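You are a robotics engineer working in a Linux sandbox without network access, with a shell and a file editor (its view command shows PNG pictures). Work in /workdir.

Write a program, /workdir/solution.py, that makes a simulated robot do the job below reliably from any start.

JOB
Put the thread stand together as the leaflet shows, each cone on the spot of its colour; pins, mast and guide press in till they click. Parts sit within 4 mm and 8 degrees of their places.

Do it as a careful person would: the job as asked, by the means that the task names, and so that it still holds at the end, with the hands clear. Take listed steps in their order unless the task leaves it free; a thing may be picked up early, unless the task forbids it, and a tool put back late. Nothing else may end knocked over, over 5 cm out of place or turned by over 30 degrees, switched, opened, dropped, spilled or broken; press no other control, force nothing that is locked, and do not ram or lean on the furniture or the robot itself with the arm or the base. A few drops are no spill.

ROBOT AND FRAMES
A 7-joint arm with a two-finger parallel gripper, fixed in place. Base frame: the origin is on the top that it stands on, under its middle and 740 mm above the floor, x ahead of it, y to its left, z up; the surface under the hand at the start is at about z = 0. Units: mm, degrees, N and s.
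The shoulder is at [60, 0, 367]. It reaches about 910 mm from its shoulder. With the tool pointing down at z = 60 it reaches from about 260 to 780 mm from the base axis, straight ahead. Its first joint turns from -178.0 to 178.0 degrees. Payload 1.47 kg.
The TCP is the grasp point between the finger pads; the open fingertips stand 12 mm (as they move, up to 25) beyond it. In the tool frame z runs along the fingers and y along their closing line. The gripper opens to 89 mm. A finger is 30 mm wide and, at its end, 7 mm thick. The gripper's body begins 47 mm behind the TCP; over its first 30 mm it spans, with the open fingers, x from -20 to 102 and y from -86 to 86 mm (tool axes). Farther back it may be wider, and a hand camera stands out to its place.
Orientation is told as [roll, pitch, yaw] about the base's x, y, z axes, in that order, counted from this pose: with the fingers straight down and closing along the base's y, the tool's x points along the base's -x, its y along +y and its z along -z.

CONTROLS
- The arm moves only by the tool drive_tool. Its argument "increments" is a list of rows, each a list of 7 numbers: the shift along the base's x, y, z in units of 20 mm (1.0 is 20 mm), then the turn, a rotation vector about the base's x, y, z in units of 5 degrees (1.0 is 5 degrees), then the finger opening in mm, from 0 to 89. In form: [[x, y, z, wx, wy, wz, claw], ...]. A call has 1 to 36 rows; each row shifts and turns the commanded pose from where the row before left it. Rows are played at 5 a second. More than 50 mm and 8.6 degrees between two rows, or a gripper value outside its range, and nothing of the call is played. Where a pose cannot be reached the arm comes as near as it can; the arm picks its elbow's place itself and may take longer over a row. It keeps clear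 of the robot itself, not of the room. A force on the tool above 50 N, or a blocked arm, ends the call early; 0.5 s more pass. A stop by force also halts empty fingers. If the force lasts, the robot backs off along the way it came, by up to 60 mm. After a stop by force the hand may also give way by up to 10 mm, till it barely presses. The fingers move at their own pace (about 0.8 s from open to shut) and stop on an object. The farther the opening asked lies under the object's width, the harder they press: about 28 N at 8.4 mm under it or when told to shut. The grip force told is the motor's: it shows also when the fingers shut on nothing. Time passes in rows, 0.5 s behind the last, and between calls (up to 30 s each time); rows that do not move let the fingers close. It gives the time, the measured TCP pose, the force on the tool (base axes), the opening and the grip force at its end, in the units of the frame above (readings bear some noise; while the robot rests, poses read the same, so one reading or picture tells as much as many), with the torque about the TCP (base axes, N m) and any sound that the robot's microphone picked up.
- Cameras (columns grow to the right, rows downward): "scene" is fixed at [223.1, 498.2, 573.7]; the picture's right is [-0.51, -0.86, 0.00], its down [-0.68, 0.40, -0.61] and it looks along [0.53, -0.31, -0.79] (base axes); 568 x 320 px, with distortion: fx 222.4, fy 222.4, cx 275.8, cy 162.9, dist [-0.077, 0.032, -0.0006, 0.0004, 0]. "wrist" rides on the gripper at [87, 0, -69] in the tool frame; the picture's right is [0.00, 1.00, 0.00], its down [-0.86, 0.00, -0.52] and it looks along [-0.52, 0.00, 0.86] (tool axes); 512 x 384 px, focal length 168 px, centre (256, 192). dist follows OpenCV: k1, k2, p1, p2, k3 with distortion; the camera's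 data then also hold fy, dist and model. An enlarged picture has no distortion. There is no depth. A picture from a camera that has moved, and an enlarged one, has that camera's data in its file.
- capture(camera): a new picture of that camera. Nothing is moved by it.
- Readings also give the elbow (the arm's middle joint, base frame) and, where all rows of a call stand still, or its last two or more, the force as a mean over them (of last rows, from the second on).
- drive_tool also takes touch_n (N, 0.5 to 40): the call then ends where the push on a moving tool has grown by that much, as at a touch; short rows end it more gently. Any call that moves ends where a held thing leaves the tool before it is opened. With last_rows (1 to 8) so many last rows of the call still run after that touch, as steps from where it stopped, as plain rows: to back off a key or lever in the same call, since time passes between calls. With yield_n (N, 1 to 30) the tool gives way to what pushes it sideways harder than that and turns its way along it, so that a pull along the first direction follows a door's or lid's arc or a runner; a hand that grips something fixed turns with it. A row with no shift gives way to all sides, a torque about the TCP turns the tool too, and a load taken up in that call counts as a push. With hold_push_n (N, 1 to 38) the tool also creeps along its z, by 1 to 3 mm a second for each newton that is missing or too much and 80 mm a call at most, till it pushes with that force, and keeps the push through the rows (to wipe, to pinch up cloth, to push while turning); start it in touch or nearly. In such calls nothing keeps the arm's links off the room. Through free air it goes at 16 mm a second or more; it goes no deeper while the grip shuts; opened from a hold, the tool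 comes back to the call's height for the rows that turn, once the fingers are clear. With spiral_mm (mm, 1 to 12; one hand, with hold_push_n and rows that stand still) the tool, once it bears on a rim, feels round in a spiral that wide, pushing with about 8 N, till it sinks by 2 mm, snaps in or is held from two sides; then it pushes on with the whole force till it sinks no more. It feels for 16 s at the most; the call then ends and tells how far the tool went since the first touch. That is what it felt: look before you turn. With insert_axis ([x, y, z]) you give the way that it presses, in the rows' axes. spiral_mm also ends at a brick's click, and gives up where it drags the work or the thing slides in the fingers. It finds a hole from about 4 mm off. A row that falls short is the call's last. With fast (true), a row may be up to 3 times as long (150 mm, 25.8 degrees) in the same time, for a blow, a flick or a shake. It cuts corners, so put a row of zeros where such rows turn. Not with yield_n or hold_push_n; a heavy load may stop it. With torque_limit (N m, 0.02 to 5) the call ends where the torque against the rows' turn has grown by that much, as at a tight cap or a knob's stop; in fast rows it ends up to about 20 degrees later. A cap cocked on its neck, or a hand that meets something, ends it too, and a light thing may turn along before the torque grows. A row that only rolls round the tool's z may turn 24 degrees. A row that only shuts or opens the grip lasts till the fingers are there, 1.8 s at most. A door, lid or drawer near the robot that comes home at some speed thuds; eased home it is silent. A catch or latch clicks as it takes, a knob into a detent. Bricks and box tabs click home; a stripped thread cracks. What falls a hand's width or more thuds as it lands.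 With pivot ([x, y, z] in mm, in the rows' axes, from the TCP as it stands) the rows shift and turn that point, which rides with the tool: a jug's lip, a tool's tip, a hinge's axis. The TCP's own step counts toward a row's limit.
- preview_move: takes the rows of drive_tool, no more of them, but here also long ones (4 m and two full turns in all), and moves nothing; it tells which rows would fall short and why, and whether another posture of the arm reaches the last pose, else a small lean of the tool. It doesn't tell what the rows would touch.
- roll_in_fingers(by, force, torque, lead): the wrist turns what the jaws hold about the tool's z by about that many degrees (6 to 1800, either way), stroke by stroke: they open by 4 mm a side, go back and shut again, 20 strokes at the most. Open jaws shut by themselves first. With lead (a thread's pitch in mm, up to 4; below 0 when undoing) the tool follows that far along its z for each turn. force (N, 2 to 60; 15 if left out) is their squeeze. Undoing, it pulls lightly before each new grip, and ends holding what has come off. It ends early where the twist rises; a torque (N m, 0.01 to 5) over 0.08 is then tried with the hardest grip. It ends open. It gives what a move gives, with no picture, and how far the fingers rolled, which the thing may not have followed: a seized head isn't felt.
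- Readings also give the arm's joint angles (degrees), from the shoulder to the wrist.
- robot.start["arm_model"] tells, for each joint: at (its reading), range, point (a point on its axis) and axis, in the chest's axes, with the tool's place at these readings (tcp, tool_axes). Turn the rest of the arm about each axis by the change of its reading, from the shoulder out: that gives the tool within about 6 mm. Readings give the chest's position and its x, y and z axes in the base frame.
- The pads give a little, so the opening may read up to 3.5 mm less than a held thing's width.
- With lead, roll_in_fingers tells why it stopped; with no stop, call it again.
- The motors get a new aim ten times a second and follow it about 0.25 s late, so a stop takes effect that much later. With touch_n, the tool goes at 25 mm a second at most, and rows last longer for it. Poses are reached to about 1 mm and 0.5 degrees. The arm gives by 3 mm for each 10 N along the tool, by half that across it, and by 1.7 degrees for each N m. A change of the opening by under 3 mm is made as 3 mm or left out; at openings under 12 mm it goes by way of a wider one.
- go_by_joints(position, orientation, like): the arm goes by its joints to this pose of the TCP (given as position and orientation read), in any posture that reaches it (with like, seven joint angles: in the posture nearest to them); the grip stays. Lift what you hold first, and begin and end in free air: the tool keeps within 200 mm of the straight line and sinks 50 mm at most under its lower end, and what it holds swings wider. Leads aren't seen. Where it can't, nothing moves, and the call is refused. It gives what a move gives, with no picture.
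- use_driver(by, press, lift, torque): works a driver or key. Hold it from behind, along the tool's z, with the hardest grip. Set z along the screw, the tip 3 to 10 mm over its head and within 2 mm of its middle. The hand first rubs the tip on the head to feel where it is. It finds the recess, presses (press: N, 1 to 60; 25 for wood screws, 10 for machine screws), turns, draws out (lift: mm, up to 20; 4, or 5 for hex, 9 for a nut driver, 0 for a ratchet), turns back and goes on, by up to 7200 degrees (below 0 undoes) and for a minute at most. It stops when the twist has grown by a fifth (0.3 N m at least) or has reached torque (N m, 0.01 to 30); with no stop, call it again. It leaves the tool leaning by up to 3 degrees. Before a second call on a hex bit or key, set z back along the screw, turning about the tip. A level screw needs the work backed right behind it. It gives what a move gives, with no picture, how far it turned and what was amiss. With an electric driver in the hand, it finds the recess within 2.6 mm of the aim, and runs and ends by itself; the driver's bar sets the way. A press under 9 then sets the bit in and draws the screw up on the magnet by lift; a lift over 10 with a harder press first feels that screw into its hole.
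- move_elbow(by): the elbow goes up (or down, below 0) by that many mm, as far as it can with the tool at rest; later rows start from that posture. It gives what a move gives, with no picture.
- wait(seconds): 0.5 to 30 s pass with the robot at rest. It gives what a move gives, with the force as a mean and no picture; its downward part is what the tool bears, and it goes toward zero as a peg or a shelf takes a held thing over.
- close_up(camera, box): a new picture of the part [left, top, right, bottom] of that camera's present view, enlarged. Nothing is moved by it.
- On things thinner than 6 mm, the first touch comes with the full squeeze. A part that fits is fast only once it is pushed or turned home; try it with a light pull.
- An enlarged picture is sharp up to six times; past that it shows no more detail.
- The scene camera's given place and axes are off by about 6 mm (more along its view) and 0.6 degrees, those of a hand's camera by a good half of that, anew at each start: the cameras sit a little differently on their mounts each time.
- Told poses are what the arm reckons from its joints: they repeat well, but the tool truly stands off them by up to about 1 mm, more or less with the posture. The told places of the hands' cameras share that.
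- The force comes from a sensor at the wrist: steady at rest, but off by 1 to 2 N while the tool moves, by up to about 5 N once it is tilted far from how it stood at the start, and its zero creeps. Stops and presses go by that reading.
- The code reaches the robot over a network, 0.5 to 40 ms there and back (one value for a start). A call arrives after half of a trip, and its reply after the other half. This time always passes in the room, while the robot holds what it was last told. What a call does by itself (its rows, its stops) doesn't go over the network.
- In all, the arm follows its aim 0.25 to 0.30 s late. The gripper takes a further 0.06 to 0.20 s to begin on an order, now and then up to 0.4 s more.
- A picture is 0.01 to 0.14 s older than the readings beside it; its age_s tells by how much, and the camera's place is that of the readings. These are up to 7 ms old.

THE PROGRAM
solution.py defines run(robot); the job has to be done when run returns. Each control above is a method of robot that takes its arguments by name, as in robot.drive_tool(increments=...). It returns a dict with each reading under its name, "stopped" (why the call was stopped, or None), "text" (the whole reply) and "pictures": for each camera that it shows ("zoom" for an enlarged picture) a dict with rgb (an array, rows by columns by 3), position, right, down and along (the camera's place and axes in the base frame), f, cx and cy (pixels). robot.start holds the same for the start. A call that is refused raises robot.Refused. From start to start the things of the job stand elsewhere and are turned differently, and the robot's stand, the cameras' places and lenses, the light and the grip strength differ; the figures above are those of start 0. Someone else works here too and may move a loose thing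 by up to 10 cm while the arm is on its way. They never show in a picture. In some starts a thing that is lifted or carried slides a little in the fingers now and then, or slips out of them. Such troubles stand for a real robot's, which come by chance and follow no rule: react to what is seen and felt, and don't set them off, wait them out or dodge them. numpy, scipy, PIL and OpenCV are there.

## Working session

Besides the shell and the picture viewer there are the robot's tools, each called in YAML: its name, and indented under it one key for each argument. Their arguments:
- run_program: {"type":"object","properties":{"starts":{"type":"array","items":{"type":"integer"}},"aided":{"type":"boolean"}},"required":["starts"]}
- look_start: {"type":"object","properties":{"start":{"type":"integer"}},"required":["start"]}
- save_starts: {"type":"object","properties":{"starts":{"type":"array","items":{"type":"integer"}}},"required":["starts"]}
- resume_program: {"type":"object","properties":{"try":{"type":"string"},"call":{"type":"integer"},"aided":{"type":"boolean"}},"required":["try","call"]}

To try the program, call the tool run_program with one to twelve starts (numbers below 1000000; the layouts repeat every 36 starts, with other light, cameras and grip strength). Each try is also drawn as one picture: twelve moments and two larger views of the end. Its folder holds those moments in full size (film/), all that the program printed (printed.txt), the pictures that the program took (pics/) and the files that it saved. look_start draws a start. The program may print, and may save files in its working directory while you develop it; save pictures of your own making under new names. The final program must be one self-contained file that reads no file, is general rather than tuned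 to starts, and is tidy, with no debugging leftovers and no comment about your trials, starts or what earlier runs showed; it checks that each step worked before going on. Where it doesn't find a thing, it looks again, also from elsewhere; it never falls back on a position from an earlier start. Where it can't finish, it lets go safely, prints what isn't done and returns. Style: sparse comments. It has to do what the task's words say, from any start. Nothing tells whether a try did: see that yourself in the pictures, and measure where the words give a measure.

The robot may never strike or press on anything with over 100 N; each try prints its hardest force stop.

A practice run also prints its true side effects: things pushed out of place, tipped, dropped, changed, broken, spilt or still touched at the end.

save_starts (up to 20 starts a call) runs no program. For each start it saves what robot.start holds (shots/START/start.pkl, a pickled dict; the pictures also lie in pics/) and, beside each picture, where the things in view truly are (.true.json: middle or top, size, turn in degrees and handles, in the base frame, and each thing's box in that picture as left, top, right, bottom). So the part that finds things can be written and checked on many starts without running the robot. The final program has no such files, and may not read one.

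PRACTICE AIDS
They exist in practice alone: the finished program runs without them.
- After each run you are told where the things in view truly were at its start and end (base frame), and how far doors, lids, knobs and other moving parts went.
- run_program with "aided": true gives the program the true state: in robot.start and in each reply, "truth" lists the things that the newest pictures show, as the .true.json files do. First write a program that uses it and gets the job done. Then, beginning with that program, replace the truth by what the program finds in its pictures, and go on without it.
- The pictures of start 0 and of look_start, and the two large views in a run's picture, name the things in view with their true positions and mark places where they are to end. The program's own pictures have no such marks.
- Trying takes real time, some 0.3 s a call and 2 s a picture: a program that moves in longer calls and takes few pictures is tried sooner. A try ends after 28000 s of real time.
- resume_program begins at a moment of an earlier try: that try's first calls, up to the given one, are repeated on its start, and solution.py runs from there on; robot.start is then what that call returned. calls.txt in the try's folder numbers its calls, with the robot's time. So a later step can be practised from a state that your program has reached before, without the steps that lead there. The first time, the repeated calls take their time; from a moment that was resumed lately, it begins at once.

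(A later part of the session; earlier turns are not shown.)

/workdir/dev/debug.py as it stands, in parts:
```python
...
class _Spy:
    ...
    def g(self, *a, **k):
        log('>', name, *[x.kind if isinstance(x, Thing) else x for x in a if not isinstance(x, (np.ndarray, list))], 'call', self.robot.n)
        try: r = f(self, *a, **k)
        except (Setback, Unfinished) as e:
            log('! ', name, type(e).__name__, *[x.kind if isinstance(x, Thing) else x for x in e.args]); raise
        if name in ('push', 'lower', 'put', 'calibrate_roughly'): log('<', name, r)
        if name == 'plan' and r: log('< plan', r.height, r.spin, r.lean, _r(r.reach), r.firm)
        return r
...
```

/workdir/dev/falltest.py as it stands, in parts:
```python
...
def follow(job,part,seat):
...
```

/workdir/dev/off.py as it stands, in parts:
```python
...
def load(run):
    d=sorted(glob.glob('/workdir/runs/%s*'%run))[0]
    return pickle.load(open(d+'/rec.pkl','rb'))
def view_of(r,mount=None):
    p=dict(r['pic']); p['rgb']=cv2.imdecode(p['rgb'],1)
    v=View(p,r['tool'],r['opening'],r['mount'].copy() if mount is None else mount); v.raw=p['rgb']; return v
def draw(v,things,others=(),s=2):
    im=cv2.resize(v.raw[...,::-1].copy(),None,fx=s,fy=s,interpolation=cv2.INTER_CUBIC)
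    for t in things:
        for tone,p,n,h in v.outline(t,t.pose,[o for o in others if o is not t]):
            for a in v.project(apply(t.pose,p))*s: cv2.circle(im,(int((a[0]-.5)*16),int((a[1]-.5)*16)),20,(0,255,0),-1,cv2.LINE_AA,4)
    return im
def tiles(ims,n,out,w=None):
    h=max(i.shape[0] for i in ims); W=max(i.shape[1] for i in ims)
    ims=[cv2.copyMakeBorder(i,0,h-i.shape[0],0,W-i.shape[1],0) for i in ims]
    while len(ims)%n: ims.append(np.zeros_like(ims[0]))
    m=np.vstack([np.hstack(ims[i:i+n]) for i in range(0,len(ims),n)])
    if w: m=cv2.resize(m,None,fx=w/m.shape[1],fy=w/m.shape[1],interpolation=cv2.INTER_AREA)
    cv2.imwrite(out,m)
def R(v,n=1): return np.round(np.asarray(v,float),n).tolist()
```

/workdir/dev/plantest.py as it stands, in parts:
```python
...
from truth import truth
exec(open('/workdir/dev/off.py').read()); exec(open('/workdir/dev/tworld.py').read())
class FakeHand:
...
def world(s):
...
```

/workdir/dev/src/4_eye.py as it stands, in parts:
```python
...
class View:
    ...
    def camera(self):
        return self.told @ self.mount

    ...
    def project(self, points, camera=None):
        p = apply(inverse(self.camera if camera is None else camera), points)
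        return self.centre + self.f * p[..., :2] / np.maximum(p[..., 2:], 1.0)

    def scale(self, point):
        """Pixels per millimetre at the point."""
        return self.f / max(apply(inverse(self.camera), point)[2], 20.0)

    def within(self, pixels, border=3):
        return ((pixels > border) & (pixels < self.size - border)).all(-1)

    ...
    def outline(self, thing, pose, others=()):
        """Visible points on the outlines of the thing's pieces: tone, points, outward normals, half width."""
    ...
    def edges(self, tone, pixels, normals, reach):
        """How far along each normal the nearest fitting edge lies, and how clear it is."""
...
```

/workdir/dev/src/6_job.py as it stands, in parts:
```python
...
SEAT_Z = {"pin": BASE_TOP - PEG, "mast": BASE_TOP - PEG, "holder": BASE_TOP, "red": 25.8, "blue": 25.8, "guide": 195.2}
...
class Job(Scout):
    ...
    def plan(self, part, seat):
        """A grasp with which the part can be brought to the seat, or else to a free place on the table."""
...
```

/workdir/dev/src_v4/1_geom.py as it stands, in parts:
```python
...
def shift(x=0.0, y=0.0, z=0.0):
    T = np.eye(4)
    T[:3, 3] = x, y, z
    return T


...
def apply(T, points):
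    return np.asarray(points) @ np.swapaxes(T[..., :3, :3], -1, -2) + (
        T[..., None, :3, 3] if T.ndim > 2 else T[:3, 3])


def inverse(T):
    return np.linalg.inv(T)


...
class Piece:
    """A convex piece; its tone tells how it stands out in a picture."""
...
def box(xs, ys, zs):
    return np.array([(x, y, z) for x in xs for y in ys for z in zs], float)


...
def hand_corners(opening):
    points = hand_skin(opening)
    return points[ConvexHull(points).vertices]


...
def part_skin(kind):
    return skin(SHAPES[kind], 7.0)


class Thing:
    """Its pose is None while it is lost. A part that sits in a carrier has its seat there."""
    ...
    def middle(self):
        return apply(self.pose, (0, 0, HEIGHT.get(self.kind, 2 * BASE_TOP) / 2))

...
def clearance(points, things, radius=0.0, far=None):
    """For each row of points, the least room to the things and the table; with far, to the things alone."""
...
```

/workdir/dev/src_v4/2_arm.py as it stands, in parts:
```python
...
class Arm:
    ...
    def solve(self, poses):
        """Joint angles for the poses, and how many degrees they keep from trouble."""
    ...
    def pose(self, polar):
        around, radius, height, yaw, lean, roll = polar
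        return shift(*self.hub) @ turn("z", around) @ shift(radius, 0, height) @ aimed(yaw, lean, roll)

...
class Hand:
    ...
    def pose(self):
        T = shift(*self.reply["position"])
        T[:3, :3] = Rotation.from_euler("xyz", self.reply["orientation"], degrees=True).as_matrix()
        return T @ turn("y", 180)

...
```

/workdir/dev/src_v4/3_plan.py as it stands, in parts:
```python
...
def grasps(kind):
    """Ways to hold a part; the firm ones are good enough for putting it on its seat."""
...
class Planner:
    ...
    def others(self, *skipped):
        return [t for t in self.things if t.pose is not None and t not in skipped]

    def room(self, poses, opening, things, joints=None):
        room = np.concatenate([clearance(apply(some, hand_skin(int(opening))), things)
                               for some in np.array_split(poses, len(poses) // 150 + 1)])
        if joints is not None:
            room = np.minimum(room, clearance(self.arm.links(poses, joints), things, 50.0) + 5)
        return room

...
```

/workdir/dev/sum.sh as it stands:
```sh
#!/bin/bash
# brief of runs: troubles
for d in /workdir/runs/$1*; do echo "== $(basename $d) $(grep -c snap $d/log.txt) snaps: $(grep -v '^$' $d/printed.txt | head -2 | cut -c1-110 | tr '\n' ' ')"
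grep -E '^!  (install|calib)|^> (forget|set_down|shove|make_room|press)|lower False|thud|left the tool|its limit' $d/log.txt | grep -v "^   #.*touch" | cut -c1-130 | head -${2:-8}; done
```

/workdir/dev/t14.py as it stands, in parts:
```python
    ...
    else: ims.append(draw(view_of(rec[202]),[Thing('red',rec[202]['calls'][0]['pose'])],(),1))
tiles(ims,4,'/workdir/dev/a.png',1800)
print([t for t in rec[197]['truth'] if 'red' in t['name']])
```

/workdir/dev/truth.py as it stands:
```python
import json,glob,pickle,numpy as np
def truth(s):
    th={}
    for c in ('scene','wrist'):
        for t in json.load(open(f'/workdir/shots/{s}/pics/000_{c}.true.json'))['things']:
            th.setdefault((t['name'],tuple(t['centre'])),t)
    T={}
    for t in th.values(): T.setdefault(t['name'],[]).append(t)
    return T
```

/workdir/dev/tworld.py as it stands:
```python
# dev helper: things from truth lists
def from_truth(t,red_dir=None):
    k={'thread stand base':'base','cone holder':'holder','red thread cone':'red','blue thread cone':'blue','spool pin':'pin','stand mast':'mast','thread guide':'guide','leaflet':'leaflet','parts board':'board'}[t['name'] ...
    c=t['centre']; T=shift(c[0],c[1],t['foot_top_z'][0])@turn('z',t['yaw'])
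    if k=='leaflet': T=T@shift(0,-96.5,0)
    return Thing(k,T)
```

run_program:
  starts: [100,101,102,103,104,105]

```text
start 100: the program ran to its end; ended at 683 s after 724 calls; force stops 0; side effects: none; picture: runs/022_start100/film.png
truly, at the start (base frame, mm): thread stand base middle [405.0, 286.0, 11.0], turned 79.0 degrees; cone holder middle [227.0, 217.0, 23.0], turned -14.0 degrees; red thread cone middle [547.0, 233.0, 50.0], turned -81.0 degrees; cone holder middle [61.0, 315.0, 23.0], turned 171.0 degrees; blue thread cone middle [429.0, 462.0, 50.0], turned 162.0 degrees; spool pin middle [169.0, 353.0, 57.0], turned -2.0 degrees; spool pin middle [229.0, 350.0, 57.0], turned -2.0 degrees; stand mast middle [289.0, 348.0, 111.0], turned -2.0 degrees; thread guide middle [634.0, 395.0, 11.0], turned 149.0 degrees
truly, at the end (base frame, mm): thread stand base middle [405.0, 286.0, 11.0], turned 79.0 degrees; cone holder middle [394.0, 223.0, 44.0], turned -27.0 degrees; red thread cone middle [395.0, 223.0, 76.0], turned -129.0 degrees; cone holder middle [417.0, 349.0, 44.0], turned 130.0 degrees; blue thread cone middle [419.0, 348.0, 76.0], turned 159.0 degrees; spool pin middle [417.0, 349.0, 56.0], turned -18.0 degrees; stand mast middle [405.0, 286.0, 110.0], turned -101.0 degrees; thread guide middle [405.0, 286.0, 206.0], turned -101.0 degrees; parts board middle [229.0, 350.0, 11.0], turned -2.0 degrees; leaflet middle [358.0, 626.0, 133.0], turned 0.0 degrees
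The thread stand is together.

start 101: the program ran to its end; ended at 599 s after 617 calls; force stops 0; side effects: none; picture: runs/022_start101/film.png
truly, at the start (base frame, mm): thread stand base middle [384.0, -38.0, 11.0], turned 32.0 degrees; cone holder middle [441.0, 177.0, 23.0], turned 75.0 degrees; red thread cone middle [656.0, 38.0, 50.0], turned 56.0 degrees; cone holder middle [251.0, 95.0, 23.0], turned 17.0 degrees; blue thread cone middle [549.0, 67.0, 50.0], turned 161.0 degrees; spool pin middle [165.0, 321.0, 57.0], turned -47.0 degrees; spool pin middle [205.0, 276.0, 57.0], turned -47.0 degrees; stand mast middle [246.0, 232.0, 111.0], turned -47.0 degrees; thread guide middle [569.0, -167.0, 11.0], turned -174.0 degrees; leaflet middle [547.0, 331.0, 133.0], turned -46.0 degrees; parts board middle [205.0, 276.0, 11.0], turned -47.0 degrees
truly, at the end (base frame, mm): thread stand base middle [384.0, -38.0, 11.0], turned 32.0 degrees; cone holder middle [439.0, -5.0, 44.0], turned 51.0 degrees; red thread cone middle [331.0, -72.0, 76.0], turned 35.0 degrees; cone holder middle [330.0, -72.0, 44.0], turned -32.0 degrees; blue thread cone middle [438.0, -5.0, 76.0], turned 87.0 degrees; spool pin middle [439.0, -5.0, 56.0], turned -117.0 degrees; stand mast middle [384.0, -38.0, 110.0], turned -148.0 degrees; thread guide middle [384.0, -38.0, 206.0], turned -149.0 degrees
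The thread stand is together.

start 102: the program ran to its end; ended at 979 s after 965 calls; force stops 0; side effects: none; picture: runs/022_start102/film.png
truly, at the start (base frame, mm): thread stand base middle [506.0, -316.0, 11.0], turned -16.0 degrees; cone holder middle [358.0, -182.0, 23.0], turned -108.0 degrees; red thread cone middle [495.0, -50.0, 50.0], turned 20.0 degrees; cone holder middle [380.0, 211.0, 23.0], turned 47.0 degrees; blue thread cone middle [643.0, -191.0, 50.0], turned -44.0 degrees; spool pin middle [295.0, 107.0, 57.0], turned -56.0 degrees; spool pin middle [329.0, 58.0, 57.0], turned -56.0 degrees; stand mast middle [363.0, 8.0, 111.0], turned -56.0 degrees; thread guide middle [618.0, -41.0, 11.0], turned 129.0 degrees; parts board middle [329.0, 58.0, 11.0], turned -56.0 degrees; leaflet middle [696.0, 108.0, 133.0], turned -45.0 degrees
truly, at the end (base frame, mm): thread stand base middle [447.0, -333.0, 11.0], turned -18.0 degrees; cone holder middle [386.0, -314.0, 44.0], turned -121.0 degrees; red thread cone middle [385.0, -314.0, 76.0], turned -28.0 degrees; cone holder middle [508.0, -354.0, 44.0], turned -24.0 degrees; blue thread cone middle [508.0, -354.0, 76.0], turned -60.0 degrees; spool pin middle [508.0, -354.0, 56.0], turned -164.0 degrees; stand mast middle [447.0, -333.0, 110.0], turned -18.0 degrees; thread guide middle [447.0, -333.0, 206.0], turned 162.0 degrees
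The thread stand is together.

start 103: the program ran to its end; ended at 782 s after 739 calls; force stops 0; side effects: none; picture: runs/022_start103/film.png
truly, at the start (base frame, mm): thread stand base middle [335.0, 26.0, 11.0], turned -176.0 degrees; cone holder middle [201.0, 190.0, 23.0], turned -46.0 degrees; red thread cone middle [528.0, -34.0, 50.0], turned 13.0 degrees; cone holder middle [103.0, 284.0, 23.0], turned -131.0 degrees; blue thread cone middle [428.0, 218.0, 50.0], turned -43.0 degrees; spool pin middle [260.0, 384.0, 57.0], turned -44.0 degrees; spool pin middle [304.0, 342.0, 57.0], turned -44.0 degrees; stand mast middle [347.0, 301.0, 111.0], turned -44.0 degrees; thread guide middle [574.0, -175.0, 11.0], turned 90.0 degrees; leaflet middle [565.0, 310.0, 133.0], turned -45.0 degrees
truly, at the end (base frame, mm): thread stand base middle [335.0, 26.0, 11.0], turned -176.0 degrees; cone holder middle [117.0, 142.0, 23.0], turned -44.0 degrees; red thread cone middle [528.0, -34.0, 50.0], turned 13.0 degrees; cone holder middle [103.0, 284.0, 23.0], turned -131.0 degrees; blue thread cone middle [428.0, 218.0, 50.0], turned -43.0 degrees; spool pin middle [399.0, 31.0, 56.0], turned -107.0 degrees; spool pin middle [271.0, 20.0, 56.0], turned -142.0 degrees; stand mast middle [335.0, 26.0, 110.0], turned 5.0 degrees; thread guide middle [574.0, -175.0, 11.0], turned 90.0 degrees; parts board middle [304.0, 342.0, 11.0], turned -44.0 degrees; leaflet middle [565.0, 310.0, 133.0], turned -45.0 degrees
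Stopped: the cone holder cannot be found. Not put on: cone holder, cone holder, red cone, blue cone, thread guide.

start 104: the program ran to its end; ended at 625 s after 627 calls; force stops 0; side effects: none; picture: runs/022_start104/film.png
truly, at the start (base frame, mm): thread stand base middle [397.0, 115.0, 11.0], turned 155.0 degrees; cone holder middle [217.0, 42.0, 23.0], turned -177.0 degrees; red thread cone middle [306.0, -131.0, 50.0], turned 38.0 degrees; cone holder middle [16.0, 337.0, 23.0], turned -35.0 degrees; blue thread cone middle [238.0, -201.0, 50.0], turned -55.0 degrees; spool pin middle [199.0, 368.0, 57.0], turned -46.0 degrees; spool pin middle [240.0, 325.0, 57.0], turned -46.0 degrees; stand mast middle [282.0, 281.0, 111.0], turned -46.0 degrees; thread guide middle [494.0, -168.0, 11.0], turned -47.0 degrees; leaflet middle [536.0, 267.0, 133.0], turned -46.0 degrees; parts board middle [240.0, 325.0, 11.0], turned -46.0 degrees
truly, at the end (base frame, mm): thread stand base middle [397.0, 115.0, 11.0], turned 155.0 degrees; cone holder middle [455.0, 87.0, 44.0], turned -175.0 degrees; red thread cone middle [454.0, 88.0, 76.0], turned 57.0 degrees; cone holder middle [340.0, 143.0, 44.0], turned -94.0 degrees; blue thread cone middle [339.0, 143.0, 76.0], turned 84.0 degrees; spool pin middle [455.0, 88.0, 56.0], turned -126.0 degrees; stand mast middle [397.0, 115.0, 110.0], turned -26.0 degrees; thread guide middle [397.0, 115.0, 206.0], turned -26.0 degrees; leaflet middle [536.0, 267.0, 133.0], turned -46.0 degrees; parts board middle [240.0, 325.0, 11.0], turned -46.0 degrees
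The thread stand is together.

start 105: the program ran to its end; ended at 636 s after 673 calls; force stops 0; side effects: none; picture: runs/022_start105/film.png
truly, at the start (base frame, mm): thread stand base middle [516.0, -48.0, 11.0], turned -110.0 degrees; cone holder middle [334.0, 40.0, 23.0], turned 32.0 degrees; red thread cone middle [736.0, -150.0, 50.0], turned 92.0 degrees; cone holder middle [253.0, 137.0, 23.0], turned 33.0 degrees; blue thread cone middle [790.0, 25.0, 50.0], turned -13.0 degrees; spool pin middle [328.0, 261.0, 57.0], turned -42.0 degrees; spool pin middle [373.0, 221.0, 57.0], turned -42.0 degrees; stand mast middle [417.0, 180.0, 111.0], turned -42.0 degrees; thread guide middle [443.0, -264.0, 11.0], turned 152.0 degrees
truly, at the end (base frame, mm): thread stand base middle [516.0, -48.0, 11.0], turned -110.0 degrees; cone holder middle [539.0, 12.0, 44.0], turned 27.0 degrees; red thread cone middle [538.0, 12.0, 76.0], turned -137.0 degrees; cone holder middle [494.0, -108.0, 44.0], turned -18.0 degrees; blue thread cone middle [494.0, -108.0, 76.0], turned -20.0 degrees; spool pin middle [539.0, 12.0, 56.0], turned -104.0 degrees; stand mast middle [516.0, -48.0, 110.0], turned -110.0 degrees; thread guide middle [516.0, -48.0, 206.0], turned -110.0 degrees; leaflet middle [581.0, 247.0, 133.0], turned -43.0 degrees
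The thread stand is together.
```

```bash
cd /workdir; dev/sum.sh 022 14 | cut -c1-120; grep -nE "^> (survey|identify|examine|take|forget)" runs/022_start103/log.txt | tail -14
```

```text
== 022_start100 4 snaps: The thread stand is together. 
> press mast call 311
> press guide call 681
== 022_start101 4 snaps: The thread stand is together. 
== 022_start102 4 snaps: The thread stand is together. 
   #104 drive 16 [471.5, -222.4, 213.1] F [0.1, 0.2, 0.1] w 0.0 22.4 heard: thud stopped in row 14: the held thing left 
!  install Lost pin
> forget pin call 104
> forget base call 162
!  install Setback something has been moved
   #307 drive 15 [510.4, -351.5, 333.9] F [-0.2, -0.1, -0.3] w 5.0 1.8 heard: thud
!  install Lost pin
> forget pin call 308
   #310 drive 2 [510.1, -351.5, 337.8] F [-0.1, -0.6, 0.3] w 0.0 22.5 stopped in row 1: the held thing left the tool; th
< lower False
< lower False
< lower False
< lower False
== 022_start103 3 snaps: Stopped: the cone holder cannot be found. Not put on: cone holder, cone holder, red cone, blue 
> press pin call 211
!  install Lost pin
> forget pin call 234
> press pin call 381
   #431 drive 9 [335.2, 25.3, 321.7] F [0.3, 0.3, 0.1] w 0.0 23.1 heard: thud stopped in row 9: the held thing left the 
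!  install Lost mast
> forget mast call 431
> press mast call 471
!  install Lost holder
> forget holder call 513
== 022_start104 4 snaps: The thread stand is together. 
== 022_start105 4 snaps: The thread stand is together. 
< lower False
497:> examine mast call 455
563:> take holder call 504
575:> forget holder call 513
576:> survey 340 380 90 call 513
587:> identify holder call 538
600:> examine holder call 538
626:> examine holder call 557
647:> survey 340 380 90 call 573
665:> identify holder call 621
680:> examine holder call 621
704:> survey 470 340 90 call 639
724:> identify holder call 701
739:> examine holder call 701
763:> examine holder call 718
```

View /workdir/runs/022_start103/film.png

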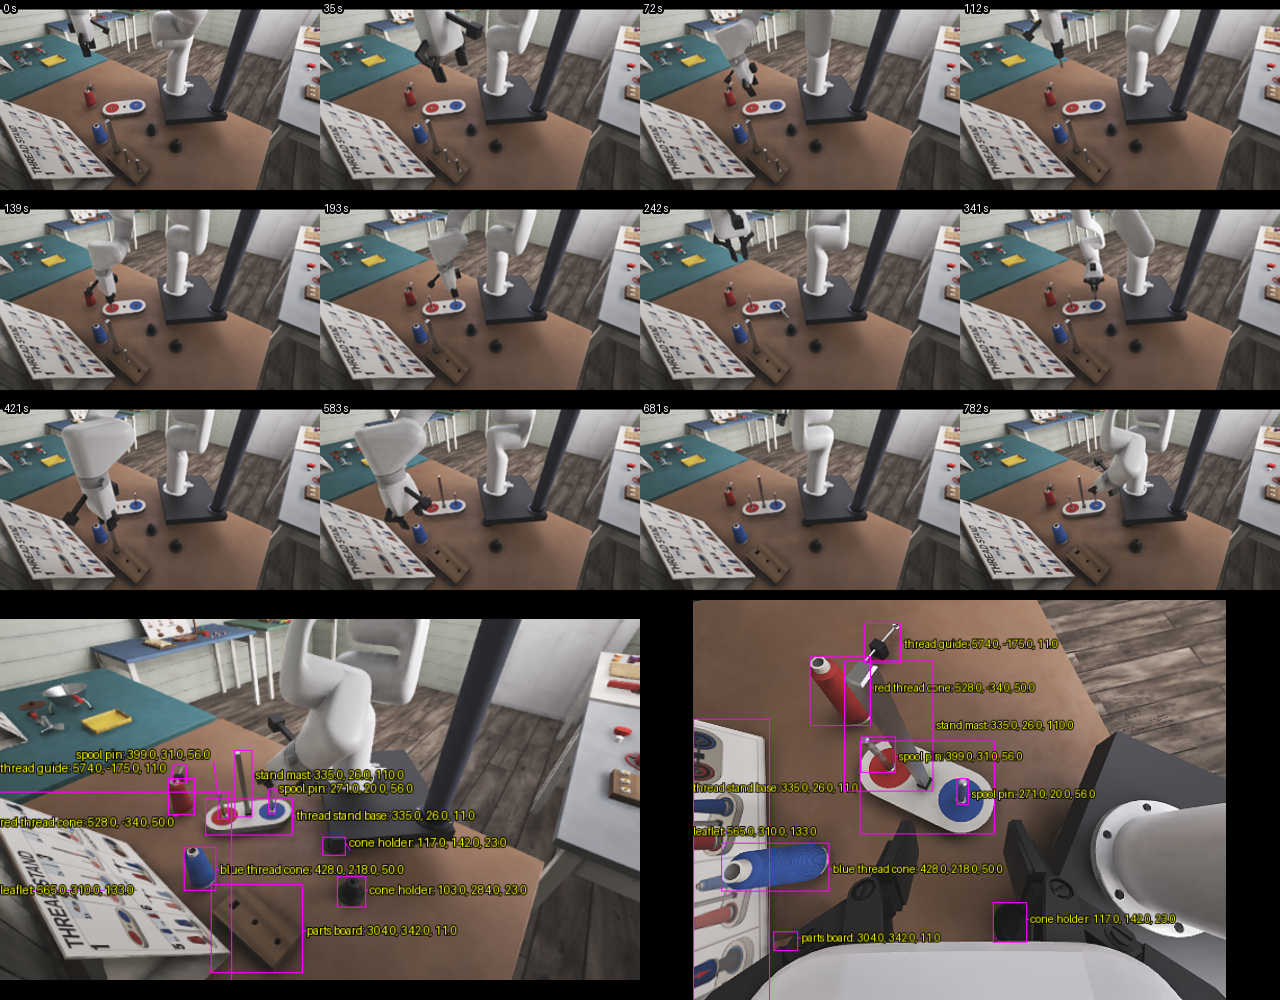

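```bash
cd /workdir && export OMP_NUM_THREADS=1 OPENBLAS_NUM_THREADS=1; cat > dev/t17.py <<'EOF'
exec(open('/workdir/dev/off.py').read())
rec=load('022_start103'); H=Thing('holder',shift(117,142,0))
first=[i for i,r in enumerate(rec) if r['n']>509][0]
c=[]
for i in range(first,len(rec)):
    v=view_of(rec[i])
    if v.within(v.project(H.middle),25): c.append((i,v))
print([(i,R(v.camera[:3,3],0)) for i,v in c])
ims=[]
for i,v in c[:18]:
    p=v.project(H.middle); s=int(75*v.scale(H.middle))
    im=cv2.getRectSubPix(v.raw[...,::-1].copy(),(2*s,2*s),tuple(map(float,p))); im=cv2.resize(im,(260,260),interpolation=cv2.INTER_CUBIC)
    im=(255*(im/255.)**0.7).astype(np.uint8)
    cv2.putText(im,str(i),(4,18),0,.6,(0,255,0),2); ims.append(im)
tiles(ims,6,'/workdir/dev/a.png')
EOF
python3 dev/t17.py; cat dev/plantest.py | head -70
```

```text
[(108, [332.0, 256.0, 293.0]), (109, [331.0, 257.0, 119.0]), (110, [330.0, 214.0, 468.0]), (111, [330.0, 214.0, 468.0]), (115, [199.0, 315.0, 468.0]), (119, [32.0, 343.0, 468.0]), (129, [-125.0, 291.0, 466.0]), (132, [399.0, 62.0, 467.0]), (133, [399.0, 62.0, 467.0]), (180, [161.0, 462.0, 428.0]), (184, [-67.0, 455.0, 428.0])]
# offline planner test: plantest.py mode starts ; mode: plain | fall:<kind> | move
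import sys,time,pickle; sys.path.insert(0,'/workdir/dev')
from truth import truth
exec(open('/workdir/dev/off.py').read()); exec(open('/workdir/dev/tworld.py').read())
class FakeHand:
    held=None
    def possible(s,p): return True
def world(s):
    st=pickle.load(open(f'/workdir/shots/{s}/start.pkl','rb')); job=Job.__new__(Job); job.arm=Arm(st); job.hand=FakeHand()
    things=[from_truth(t) for L in truth(s).values() for t in L]
    K=lambda k:[t for t in things if t.kind==k]
    if not K('board'): things.append(Thing('board',K('mast')[0].pose@shift(-60,0,-9)))
    if K('leaflet'): things.append(Thing('wall',K('leaflet')[0].pose))
    things.append(Thing('stand',np.eye(4)))
    for t in K('pin')+K('mast'): t.carrier=K('board')[0]
    job.things=things; job.base=K('base')[0]; job.planner=Planner(job.arm,things); job.hand.pose=job.arm.pose([0,330,400,90,0,0])
    job.planner.table=ConvexHull(np.vstack([apply(t.pose,part_skin(t.kind)) for t in things if t.kind not in('wall','stand')]+[ring(128,0)])[:,:2]).equations
    pins=sorted(K('pin'),key=lambda p:-apart(p.pose,K('mast')[0].pose))
    seq=[(pins[0],64),(pins[1],-64),(K('mast')[0],0)]+list(zip(K('holder'),(64,-64)))+[(K('red')[0],64),(K('blue')[0],-64),(K('guide')[0],0)]
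    return job,seq
def tryplan(job,part,seat):
    g=job.plan(part,seat)
    if g is None:
        P=job.planner; ways=grasps(part.kind); picks=part.pose@np.array([w.come for w in ways])
        c=P.price(picks,opening_for(part),P.others(part),picks@shift(z=-STANDOFF/2),picks@shift(z=-STANDOFF),shift(z=LIFT)@picks)
        c0=P.price(picks,opening_for(part),[])
        who=[t.kind for t in P.others(part) if np.isfinite(P.price(picks,opening_for(part),P.others(part,t),picks@shift(z=-STANDOFF))).any()] if not np.isfinite(c).any() else ''
        return 'NONE[at %s picks %d/%d lay %d %s]'%(R(part.middle[:2],0),np.isfinite(c).sum(),np.isfinite(c0).sum(),len(P.transfers(part,partial(P.layings,part,spots=P.free_spots(part)),False)),who)
    d=g.firm and np.isfinite(job.planner.seatings(part,g.hold,seat)[1]).any()
    return ('' if d else 'STAGE')+'%d/%d'%(g.lean,g.height)
if __name__=='__main__':
  mode=sys.argv[1]
  for s in map(int,sys.argv[2:]):
    job,seq=world(s); out=[]; t0=time.time(); rng=np.random.default_rng(s)
    for part,x in seq:
        seat=job.base.pose@shift(x,0,SEAT_Z[part.kind])
        if mode=='plain': out.append(part.kind[:2]+' '+tryplan(job,part,seat))
        elif part.kind in mode.split(':')[1].split(','):
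            p0=part.middle[:2]
            while True:
                if mode.startswith('fall'):
                    xy=p0+(seat[:2,3]-p0)*rng.random()+rng.normal(size=2)*50
                    part.pose=shift(*xy)@turn('z',rng.random()*360)@tilted(part.kind,{"guide":90,"holder":111,"red":95.5,"blue":95.5,"pin":92,"mast":90}[part.kind]*(rng.choice([1,-1]) if part.kind=='guide' else 1))
                else:
                    a=rng.random()*6.28; part.pose=shift(*(p0+rng.uniform(50,100)*np.array([np.cos(a),np.sin(a)])))@turn('z',rng.random()*360)
                room=clearance(apply(part.pose,part_skin(part.kind))[None],job.planner.others(part),0,99)[0]
                if room>(0 if mode.startswith('fall') else 10): break
            part.carrier=None; out.append('%s(%.0f) %s'%(part.kind[:2],room,tryplan(job,part,seat)))
        part.pose=seat; part.carrier=job.base
    print(s,' | '.join(out),f'{time.time()-t0:.0f}s',flush=True)
```

View /workdir/dev/a.png

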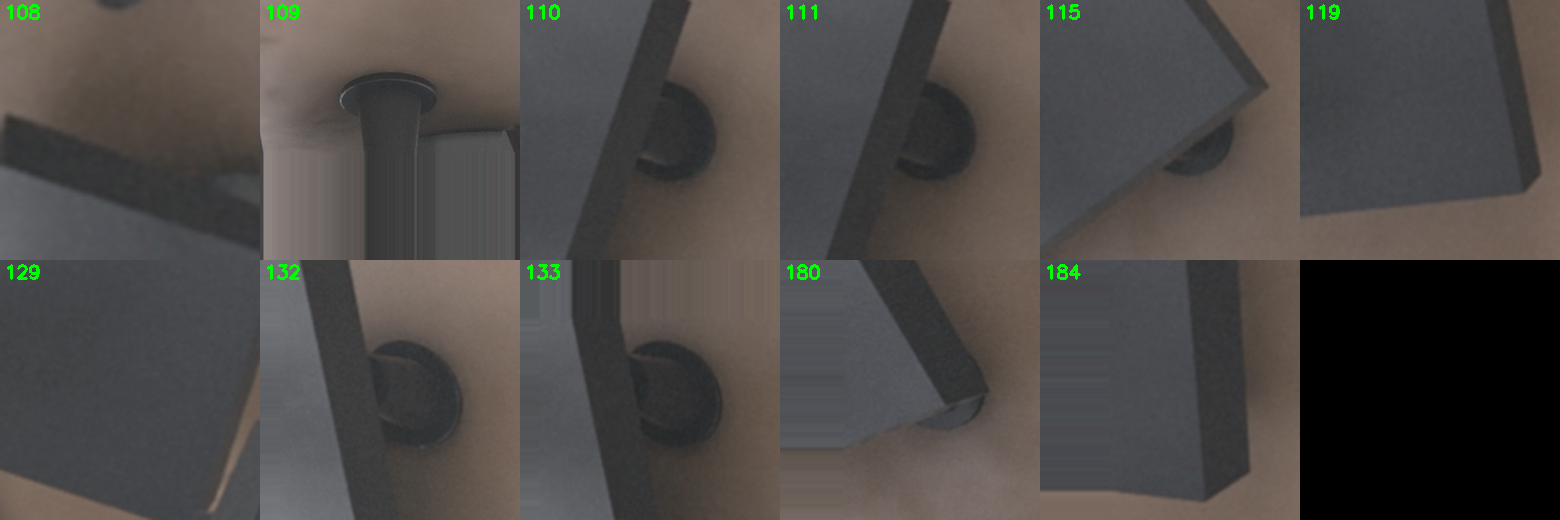

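```bash
cd /workdir && export OMP_NUM_THREADS=1 OPENBLAS_NUM_THREADS=1; cat > dev/t18.py <<'EOF'
exec(open('/workdir/dev/plantest.py').read().split("if __name__")[0])
rng=np.random.default_rng(0); n=0; near=[]
for s in range(36):
    job,seq=world(s)
    for part,x in seq[3:]:
        p0=part.pose.copy()
        for _ in range(100):
            a=rng.random()*6.28; part.pose=shift(*rng.uniform(50,100)*np.array([np.cos(a),np.sin(a)]))@p0
            if clearance(apply(part.pose,part_skin(part.kind))[None],job.planner.others(part),0,99)[0]<3: continue
            n+=1; X,Y=part.middle[:2]; d=max(X-140,Y-200,-130-Y)
            if d<40: near.append((s,part.kind,X,Y,d))
        part.pose=p0
import collections
print(n,[(lim,collections.Counter(k for _,k,_,_,d in near if d<lim)) for lim in (40,20,0,-20,-40)])
print(sorted(set(s for s,*_,d in near if d<0)))
pickle.dump(near,open('/workdir/dev/near.pkl','wb'))
print([np.round(pickle.load(open(f'/workdir/shots/{s}/start.pkl','rb'))['chest position'],0).tolist() for s in (0,5,11,20,31)])
EOF
python3 dev/t18.py; cat dev/falltest.py dev/fsum.sh
```

```text
14811 [(40, Counter({'holder': 631, 'blue': 5})), (20, Counter({'holder': 319})), (0, Counter({'holder': 156})), (-20, Counter({'holder': 66})), (-40, Counter({'holder': 19}))]
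[2, 4, 6, 7, 8, 13, 23, 24, 25, 28, 31, 35]
[[-0.0, -0.0, 367.0], [-0.0, 0.0, 367.0], [0.0, 0.0, 367.0], [-0.0, 0.0, 367.0], [0.0, -0.0, 367.0]]
# offline recovery test: falltest.py fall:<kinds>|move:<kinds>[:seed] starts ; follows stagings and shoves
exec(open('/workdir/dev/plantest.py').read().split("if __name__")[0])
LIE={"guide":90,"holder":111,"red":95.5,"blue":95.5,"pin":92,"mast":90}
def follow(job,part,seat):
    P=job.planner; out=''
    for _ in range(5):
        g=job.plan(part,seat)
        if g is None:
            for first,last in P.shoves(part):
                if P.route(job.hand.pose,first@shift(z=-40),0): break
            else: return out+'STUCK%s'%R(part.middle[:2],0)
            part.pose=shift(*(last[:3,3]-first[:3,3]))@part.pose; out+='shove '; continue
        if g.firm and np.isfinite(P.seatings(part,g.hold,seat)[1]).any(): return out+'ok'
        poses,costs,above=P.stagings(part,g.hold,seat)
        yaw=job.arm.polar(part.pose@g.hold)[3]; costs=costs+[abs(job.arm.polar(p)[3]-yaw)/400 for p in poses]
        pose=poses[costs.argmin()]@inverse(g.hold)
        if part.kind in TAPERED+('guide',) and pose[2,2]>0.8: pose=shift(*pose[:2,3])@turn('z',bearing(pose[:3,0]))
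        part.pose=resting(part.kind,pose); out+='stage '
    return out+'LOOP'
mode=sys.argv[1]; seed=int((mode.split(':')+['0'])[2])
for s in map(int,sys.argv[2:]):
    job,seq=world(s); out=[]; t0=time.time(); rng=np.random.default_rng(s+100*seed)
    for part,x in seq:
        seat=job.base.pose@shift(x,0,SEAT_Z[part.kind])
        if part.kind in mode.split(':')[1].split(','):
            p0=part.middle[:2]
            while True:
                if mode.startswith('fall'):
                    xy=p0+(seat[:2,3]-p0)*rng.random()+rng.normal(size=2)*50
                    part.pose=shift(*xy)@turn('z',rng.random()*360)@tilted(part.kind,LIE[part.kind]*(rng.choice([1,-1]) if part.kind=='guide' else 1))
                else:
                    a=rng.random()*6.28; part.pose=shift(*(p0+rng.uniform(50,100)*np.array([np.cos(a),np.sin(a)])))@turn('z',rng.random()*360)
                room=clearance(apply(part.pose,part_skin(part.kind))[None],job.planner.others(part),0,99)[0]
                if room>(0 if mode.startswith('fall') else 10): break
            part.carrier=None; out.append('%s(%.0f) %s'%(part.kind[:2],room,follow(job,part,seat)))
        part.pose=seat; part.carrier=job.base
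    print(s,'|',' | '.join(out),f'| {time.time()-t0:.0f}s',flush=True)
#!/bin/bash
dev/par.sh dev/falltest.py $1 > dev/o3.txt; tr '|' '\n' < dev/o3.txt | grep '(' | sed -E 's/\([0-9]*\)//; s/\[.*//' | sort | uniq -c; grep -E 'STUCK|LOOP|Error' dev/o3.txt
```

```bash
cd /workdir && export OMP_NUM_THREADS=1 OPENBLAS_NUM_THREADS=1; cat > dev/t19.py <<'EOF'
exec(open('/workdir/dev/falltest.py').read().split("mode=sys.argv")[0])
near=[x for x in pickle.load(open('/workdir/dev/near.pkl','rb')) if x[4]<25 and x[1]=='holder']
rng=np.random.default_rng(1); pick=[(31,'holder',117,142,-23)]+[near[i] for i in rng.choice(len(near),39,replace=False)]
for s,k,X,Y,d in pick[int(sys.argv[1])::2]:
    job,seq=world(s); t0=time.time()
    for part,x in seq[:3]: part.pose=job.base.pose@shift(x,0,SEAT_Z[part.kind]); part.carrier=job.base
    part,x=min(seq[3:5],key=lambda p:abs(np.hypot(*(p[0].middle[:2]-(X,Y)))-75))
    part.pose=shift(X,Y,0); seat=job.base.pose@shift(x,0,SEAT_Z[k]); g=job.plan(part,seat)
    print('%4d'%d,s,R((X,Y),0),g and (g.lean,g.height),follow(job,part,seat),'%.0fs'%(time.time()-t0),flush=True)
EOF
(python3 dev/t19.py 0 > dev/o1.txt 2>&1 &  python3 dev/t19.py 1 > dev/o2.txt 2>&1; wait); sort -n dev/o1.txt dev/o2.txt | cut -c1-100
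```

```text
 -30 25 [110.0, 124.0] None STUCK[110.0, 124.0] 2s
 -28 25 [99.0, 171.0] None STUCK[99.0, 171.0] 2s
 -23 13 [117.0, 143.0] None shove STUCK[70.0, 162.0] 3s
 -23 31 [117.0, 142.0] None shove STUCK[71.0, 161.0] 4s
 -23 7 [104.0, 177.0] None STUCK[104.0, 177.0] 2s
 -22 8 [118.0, 115.0] None shove ok 3s
 -17 7 [95.0, 183.0] None shove ok 4s
 -15 4 [125.0, 153.0] None shove shove ok 57s
 -13 7 [121.0, 187.0] None shove ok 7s
 -10 13 [129.0, 113.0] None shove STUCK[110.0, 159.0] 3s
  -9 13 [130.0, 90.0] None shove STUCK[111.0, 136.0] 3s
  -7 25 [133.0, 181.0] None shove ok 8s
  -3 23 [137.0, 121.0] None shove shove ok 71s
  -3 25 [136.0, 172.0] None shove ok 7s
  -2 13 [86.0, 198.0] None shove ok 6s
  -1 31 [139.0, 129.0] None shove ok 7s
   0 13 [139.0, 152.0] None shove STUCK[93.0, 171.0] 4s
   0 7 [140.0, 160.0] None shove ok 8s
   1 35 [141.0, 167.0] None shove ok 9s
   1 7 [141.0, 186.0] None shove ok 48s
   2 13 [79.0, 203.0] None shove ok 7s
   2 4 [142.0, 84.0] (-50, 27) stage ok 4s
   4 25 [145.0, 179.0] None shove ok 77s
   4 31 [144.0, 153.0] (-50, 27) stage ok 4s
   7 2 [148.0, 73.0] (-50, 27) stage ok 5s
   7 28 [147.0, 189.0] (-30, np.float64(29.0)) ok 1s
   8 31 [142.0, 209.0] (-30, np.float64(29.0)) ok 1s
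   9 2 [150.0, 163.0] None shove ok 77s
  10 31 [75.0, 210.0] None shove ok 7s
  12 32 [152.0, 79.0] (-30, np.float64(29.0)) ok 1s
  15 35 [155.0, 200.0] (-30, np.float64(29.0)) ok 2s
  16 13 [156.0, 52.0] (-30, np.float64(29.0)) ok 1s
  16 28 [157.0, 211.0] (-30, np.float64(29.0)) ok 1s
  17 20 [157.0, 122.0] (-40, np.float64(31.284601754984628)) ok 1s
  18 15 [157.0, 219.0] (-30, np.float64(29.0)) ok 2s
  20 28 [161.0, 206.0] (-30, np.float64(29.0)) ok 1s
  21 13 [71.0, 221.0] (-50, 27) stage ok 5s
  21 20 [161.0, -12.0] (-40, np.float64(31.284601754984628)) ok 1s
  21 4 [158.0, 222.0] (-30, np.float64(29.0)) ok 2s
  22 6 [163.0, 133.0] (-30, np.float64(29.0)) ok 1s
```

```bash
cd /workdir && export OMP_NUM_THREADS=1 OPENBLAS_NUM_THREADS=1; cat > dev/t20.py <<'EOF'
exec(open('/workdir/dev/falltest.py').read().split("mode=sys.argv")[0])
job,seq=world(31); print(job.arm.range.tolist())
for part,x in seq[:3]: part.pose=job.base.pose@shift(x,0,SEAT_Z[part.kind]); part.carrier=job.base
part=min([p for p,_ in seq[3:5]],key=lambda p:np.hypot(*(p.middle[:2]-(201,190)))); part.pose=shift(117,142,0); P=job.planner
stand=[t for t in job.things if t.kind=='stand']
for lean in (-80,-70,-60,-50,50,60,70,80):
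    ways=[w for w in grasps('holder') if w.lean==lean]; picks=part.pose@np.array([w.come for w in ways])
    j,sp=job.arm.solve(picks); rs=P.room(picks,60,stand,j); low=apply(picks,hand_corners(60))[...,2].min(1); ro=P.room(picks,60,P.others(part),j)
    ups=P.room(shift(z=20)@picks,60,stand)
    ok=(sp>3); i=np.argmax(np.where(ok,np.minimum(rs,low+2.4),-99))
    print(lean,'ik',ok.sum(),'best: h',ways[i].height,'spin',ways[i].spin,'reach %.0f stand %.0f low %.0f all %.0f lifted %.0f'%(ways[i].reach,rs[i],low[i],ro[i],ups[i]),R(j[i],0))
EOF
python3 dev/t20.py
```

```text
[[-175.0, 175.0], [-116.0, 118.0], [-175.0, 175.0], [-3.0, 181.0], [-175.0, 175.0], [-95.0, 178.0], [-175.0, 175.0]]
-80 ik 132 best: h 34 spin 0 reach 16 stand -46 low -58 all -46 lifted -26 [25.0, 54.0, 0.0, 128.0, 25.0, 79.0, -1.0]
-70 ik 136 best: h 34 spin 0 reach 18 stand -23 low -35 all -23 lifted -5 [27.0, 44.0, 0.0, 137.0, 27.0, 69.0, -0.0]
-60 ik 136 best: h 34 spin 0 reach 21 stand 3 low -9 all 3 lifted -8 [30.0, 35.0, 0.0, 145.0, 30.0, 60.0, -0.0]
-50 ik 132 best: h 27 spin 0 reach 23 stand 3 low 8 all 3 lifted -8 [34.0, 28.0, 0.0, 153.0, 34.0, 50.0, -0.0]
50 ik 52 best: h 34 spin 140 reach 23 stand -14 low 23 all -14 lifted -14 [15.0, 23.0, 0.0, 165.0, 61.0, 46.0, 171.0]
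60 ik 56 best: h 27 spin 150 reach 15 stand -10 low 10 all -28 lifted -14 [14.0, 36.0, 0.0, 154.0, 49.0, 53.0, 172.0]
70 ik 55 best: h 27 spin 140 reach 18 stand -6 low 9 all -16 lifted -11 [2.0, 45.0, 0.0, 149.0, 47.0, 60.0, 169.0]
80 ik 51 best: h 34 spin 140 reach 16 stand -3 low -3 all -22 lifted -9 [-1.0, 52.0, 0.0, 142.0, 41.0, 69.0, 170.0]
```

```bash
cd /workdir && export OMP_NUM_THREADS=1 OPENBLAS_NUM_THREADS=1; cat > dev/t21.py <<'EOF'
exec(open('/workdir/dev/off.py').read())
for run in ('022_start103','022_start102','021_start5'):
    rec=load(run); mount=rec[-1]['mount']
    views=[view_of(r,mount) for r in rec]
    views=[v for v in views if any(v.within(v.project(np.array(p,float))) for p in ((140,200,90),(140,-130,90),(140,100,90),(0,200,90)))][:60]
    p=np.array([-135,140,-130,200,75,100.])
    def mk(p):
        t=Thing('stand',np.eye(4)); t.pieces=[Piece(box(p[0:2],p[2:4],p[4:6]),'dark')]; return t
    for reach in (14,8,5,3,3):
        A=[];b=[];W=[]
        for v in views:
            for tone,pts,n,_ in v.outline(mk(p),np.eye(4)):
                ok=apply(inverse(v.camera),box(p[0:2],p[2:4],p[4:6]))[:,2].min()>20
                if not ok: continue
                at=v.project(pts); miss,clear=v.edges('dark',at,n,reach); J=np.zeros((len(pts),6))
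                for k in range(6):
                    ax=k//2; sh=(pts[:,ax]-p[2*ax])/(p[2*ax+1]-p[2*ax]); d=np.zeros_like(pts); d[:,ax]=sh if k%2 else 1-sh
                    J[:,k]=((v.project(pts+0.1*d)-at)*n).sum(1)*10
                A.append(J);b.append(miss);W.append(clear)
        A=np.vstack(A);b=np.concatenate(b);W=np.concatenate(W); dx=np.zeros(6)
        for soft in (8,4,2,1):
            w=W/(1+((b-A@dx)/soft)**2); dx=np.linalg.solve(A.T@(A*w[:,None])+0.05*np.eye(6),A.T@(w*b))
        p+=dx
    print(run,len(views),R(p),'inliers %.2f'%(abs(b-A@dx)<1.5).mean())
    if run=='022_start103':
        low=sorted([view_of(r,mount) for r in rec],key=lambda v:v.camera[2,3]+1000*(not v.within(v.project(np.array([120.,60,50])),20)))[:6]
        tiles([(255*(draw(v,[mk(p)],(),1)/255.)**.7).astype(np.uint8) for v in low],3,'/workdir/dev/a.png',1500)
EOF
python3 dev/t21.py
```

```text
022_start103 59 [-135.7, 138.0, -130.1, 215.8, 68.2, 101.9] inliers 0.87
022_start102 54 [-135.8, 138.3, -131.0, 210.9, 67.5, 100.6] inliers 0.80
021_start5 60 [-135.7, 138.1, -130.6, 215.7, 67.5, 101.5] inliers 0.79
```

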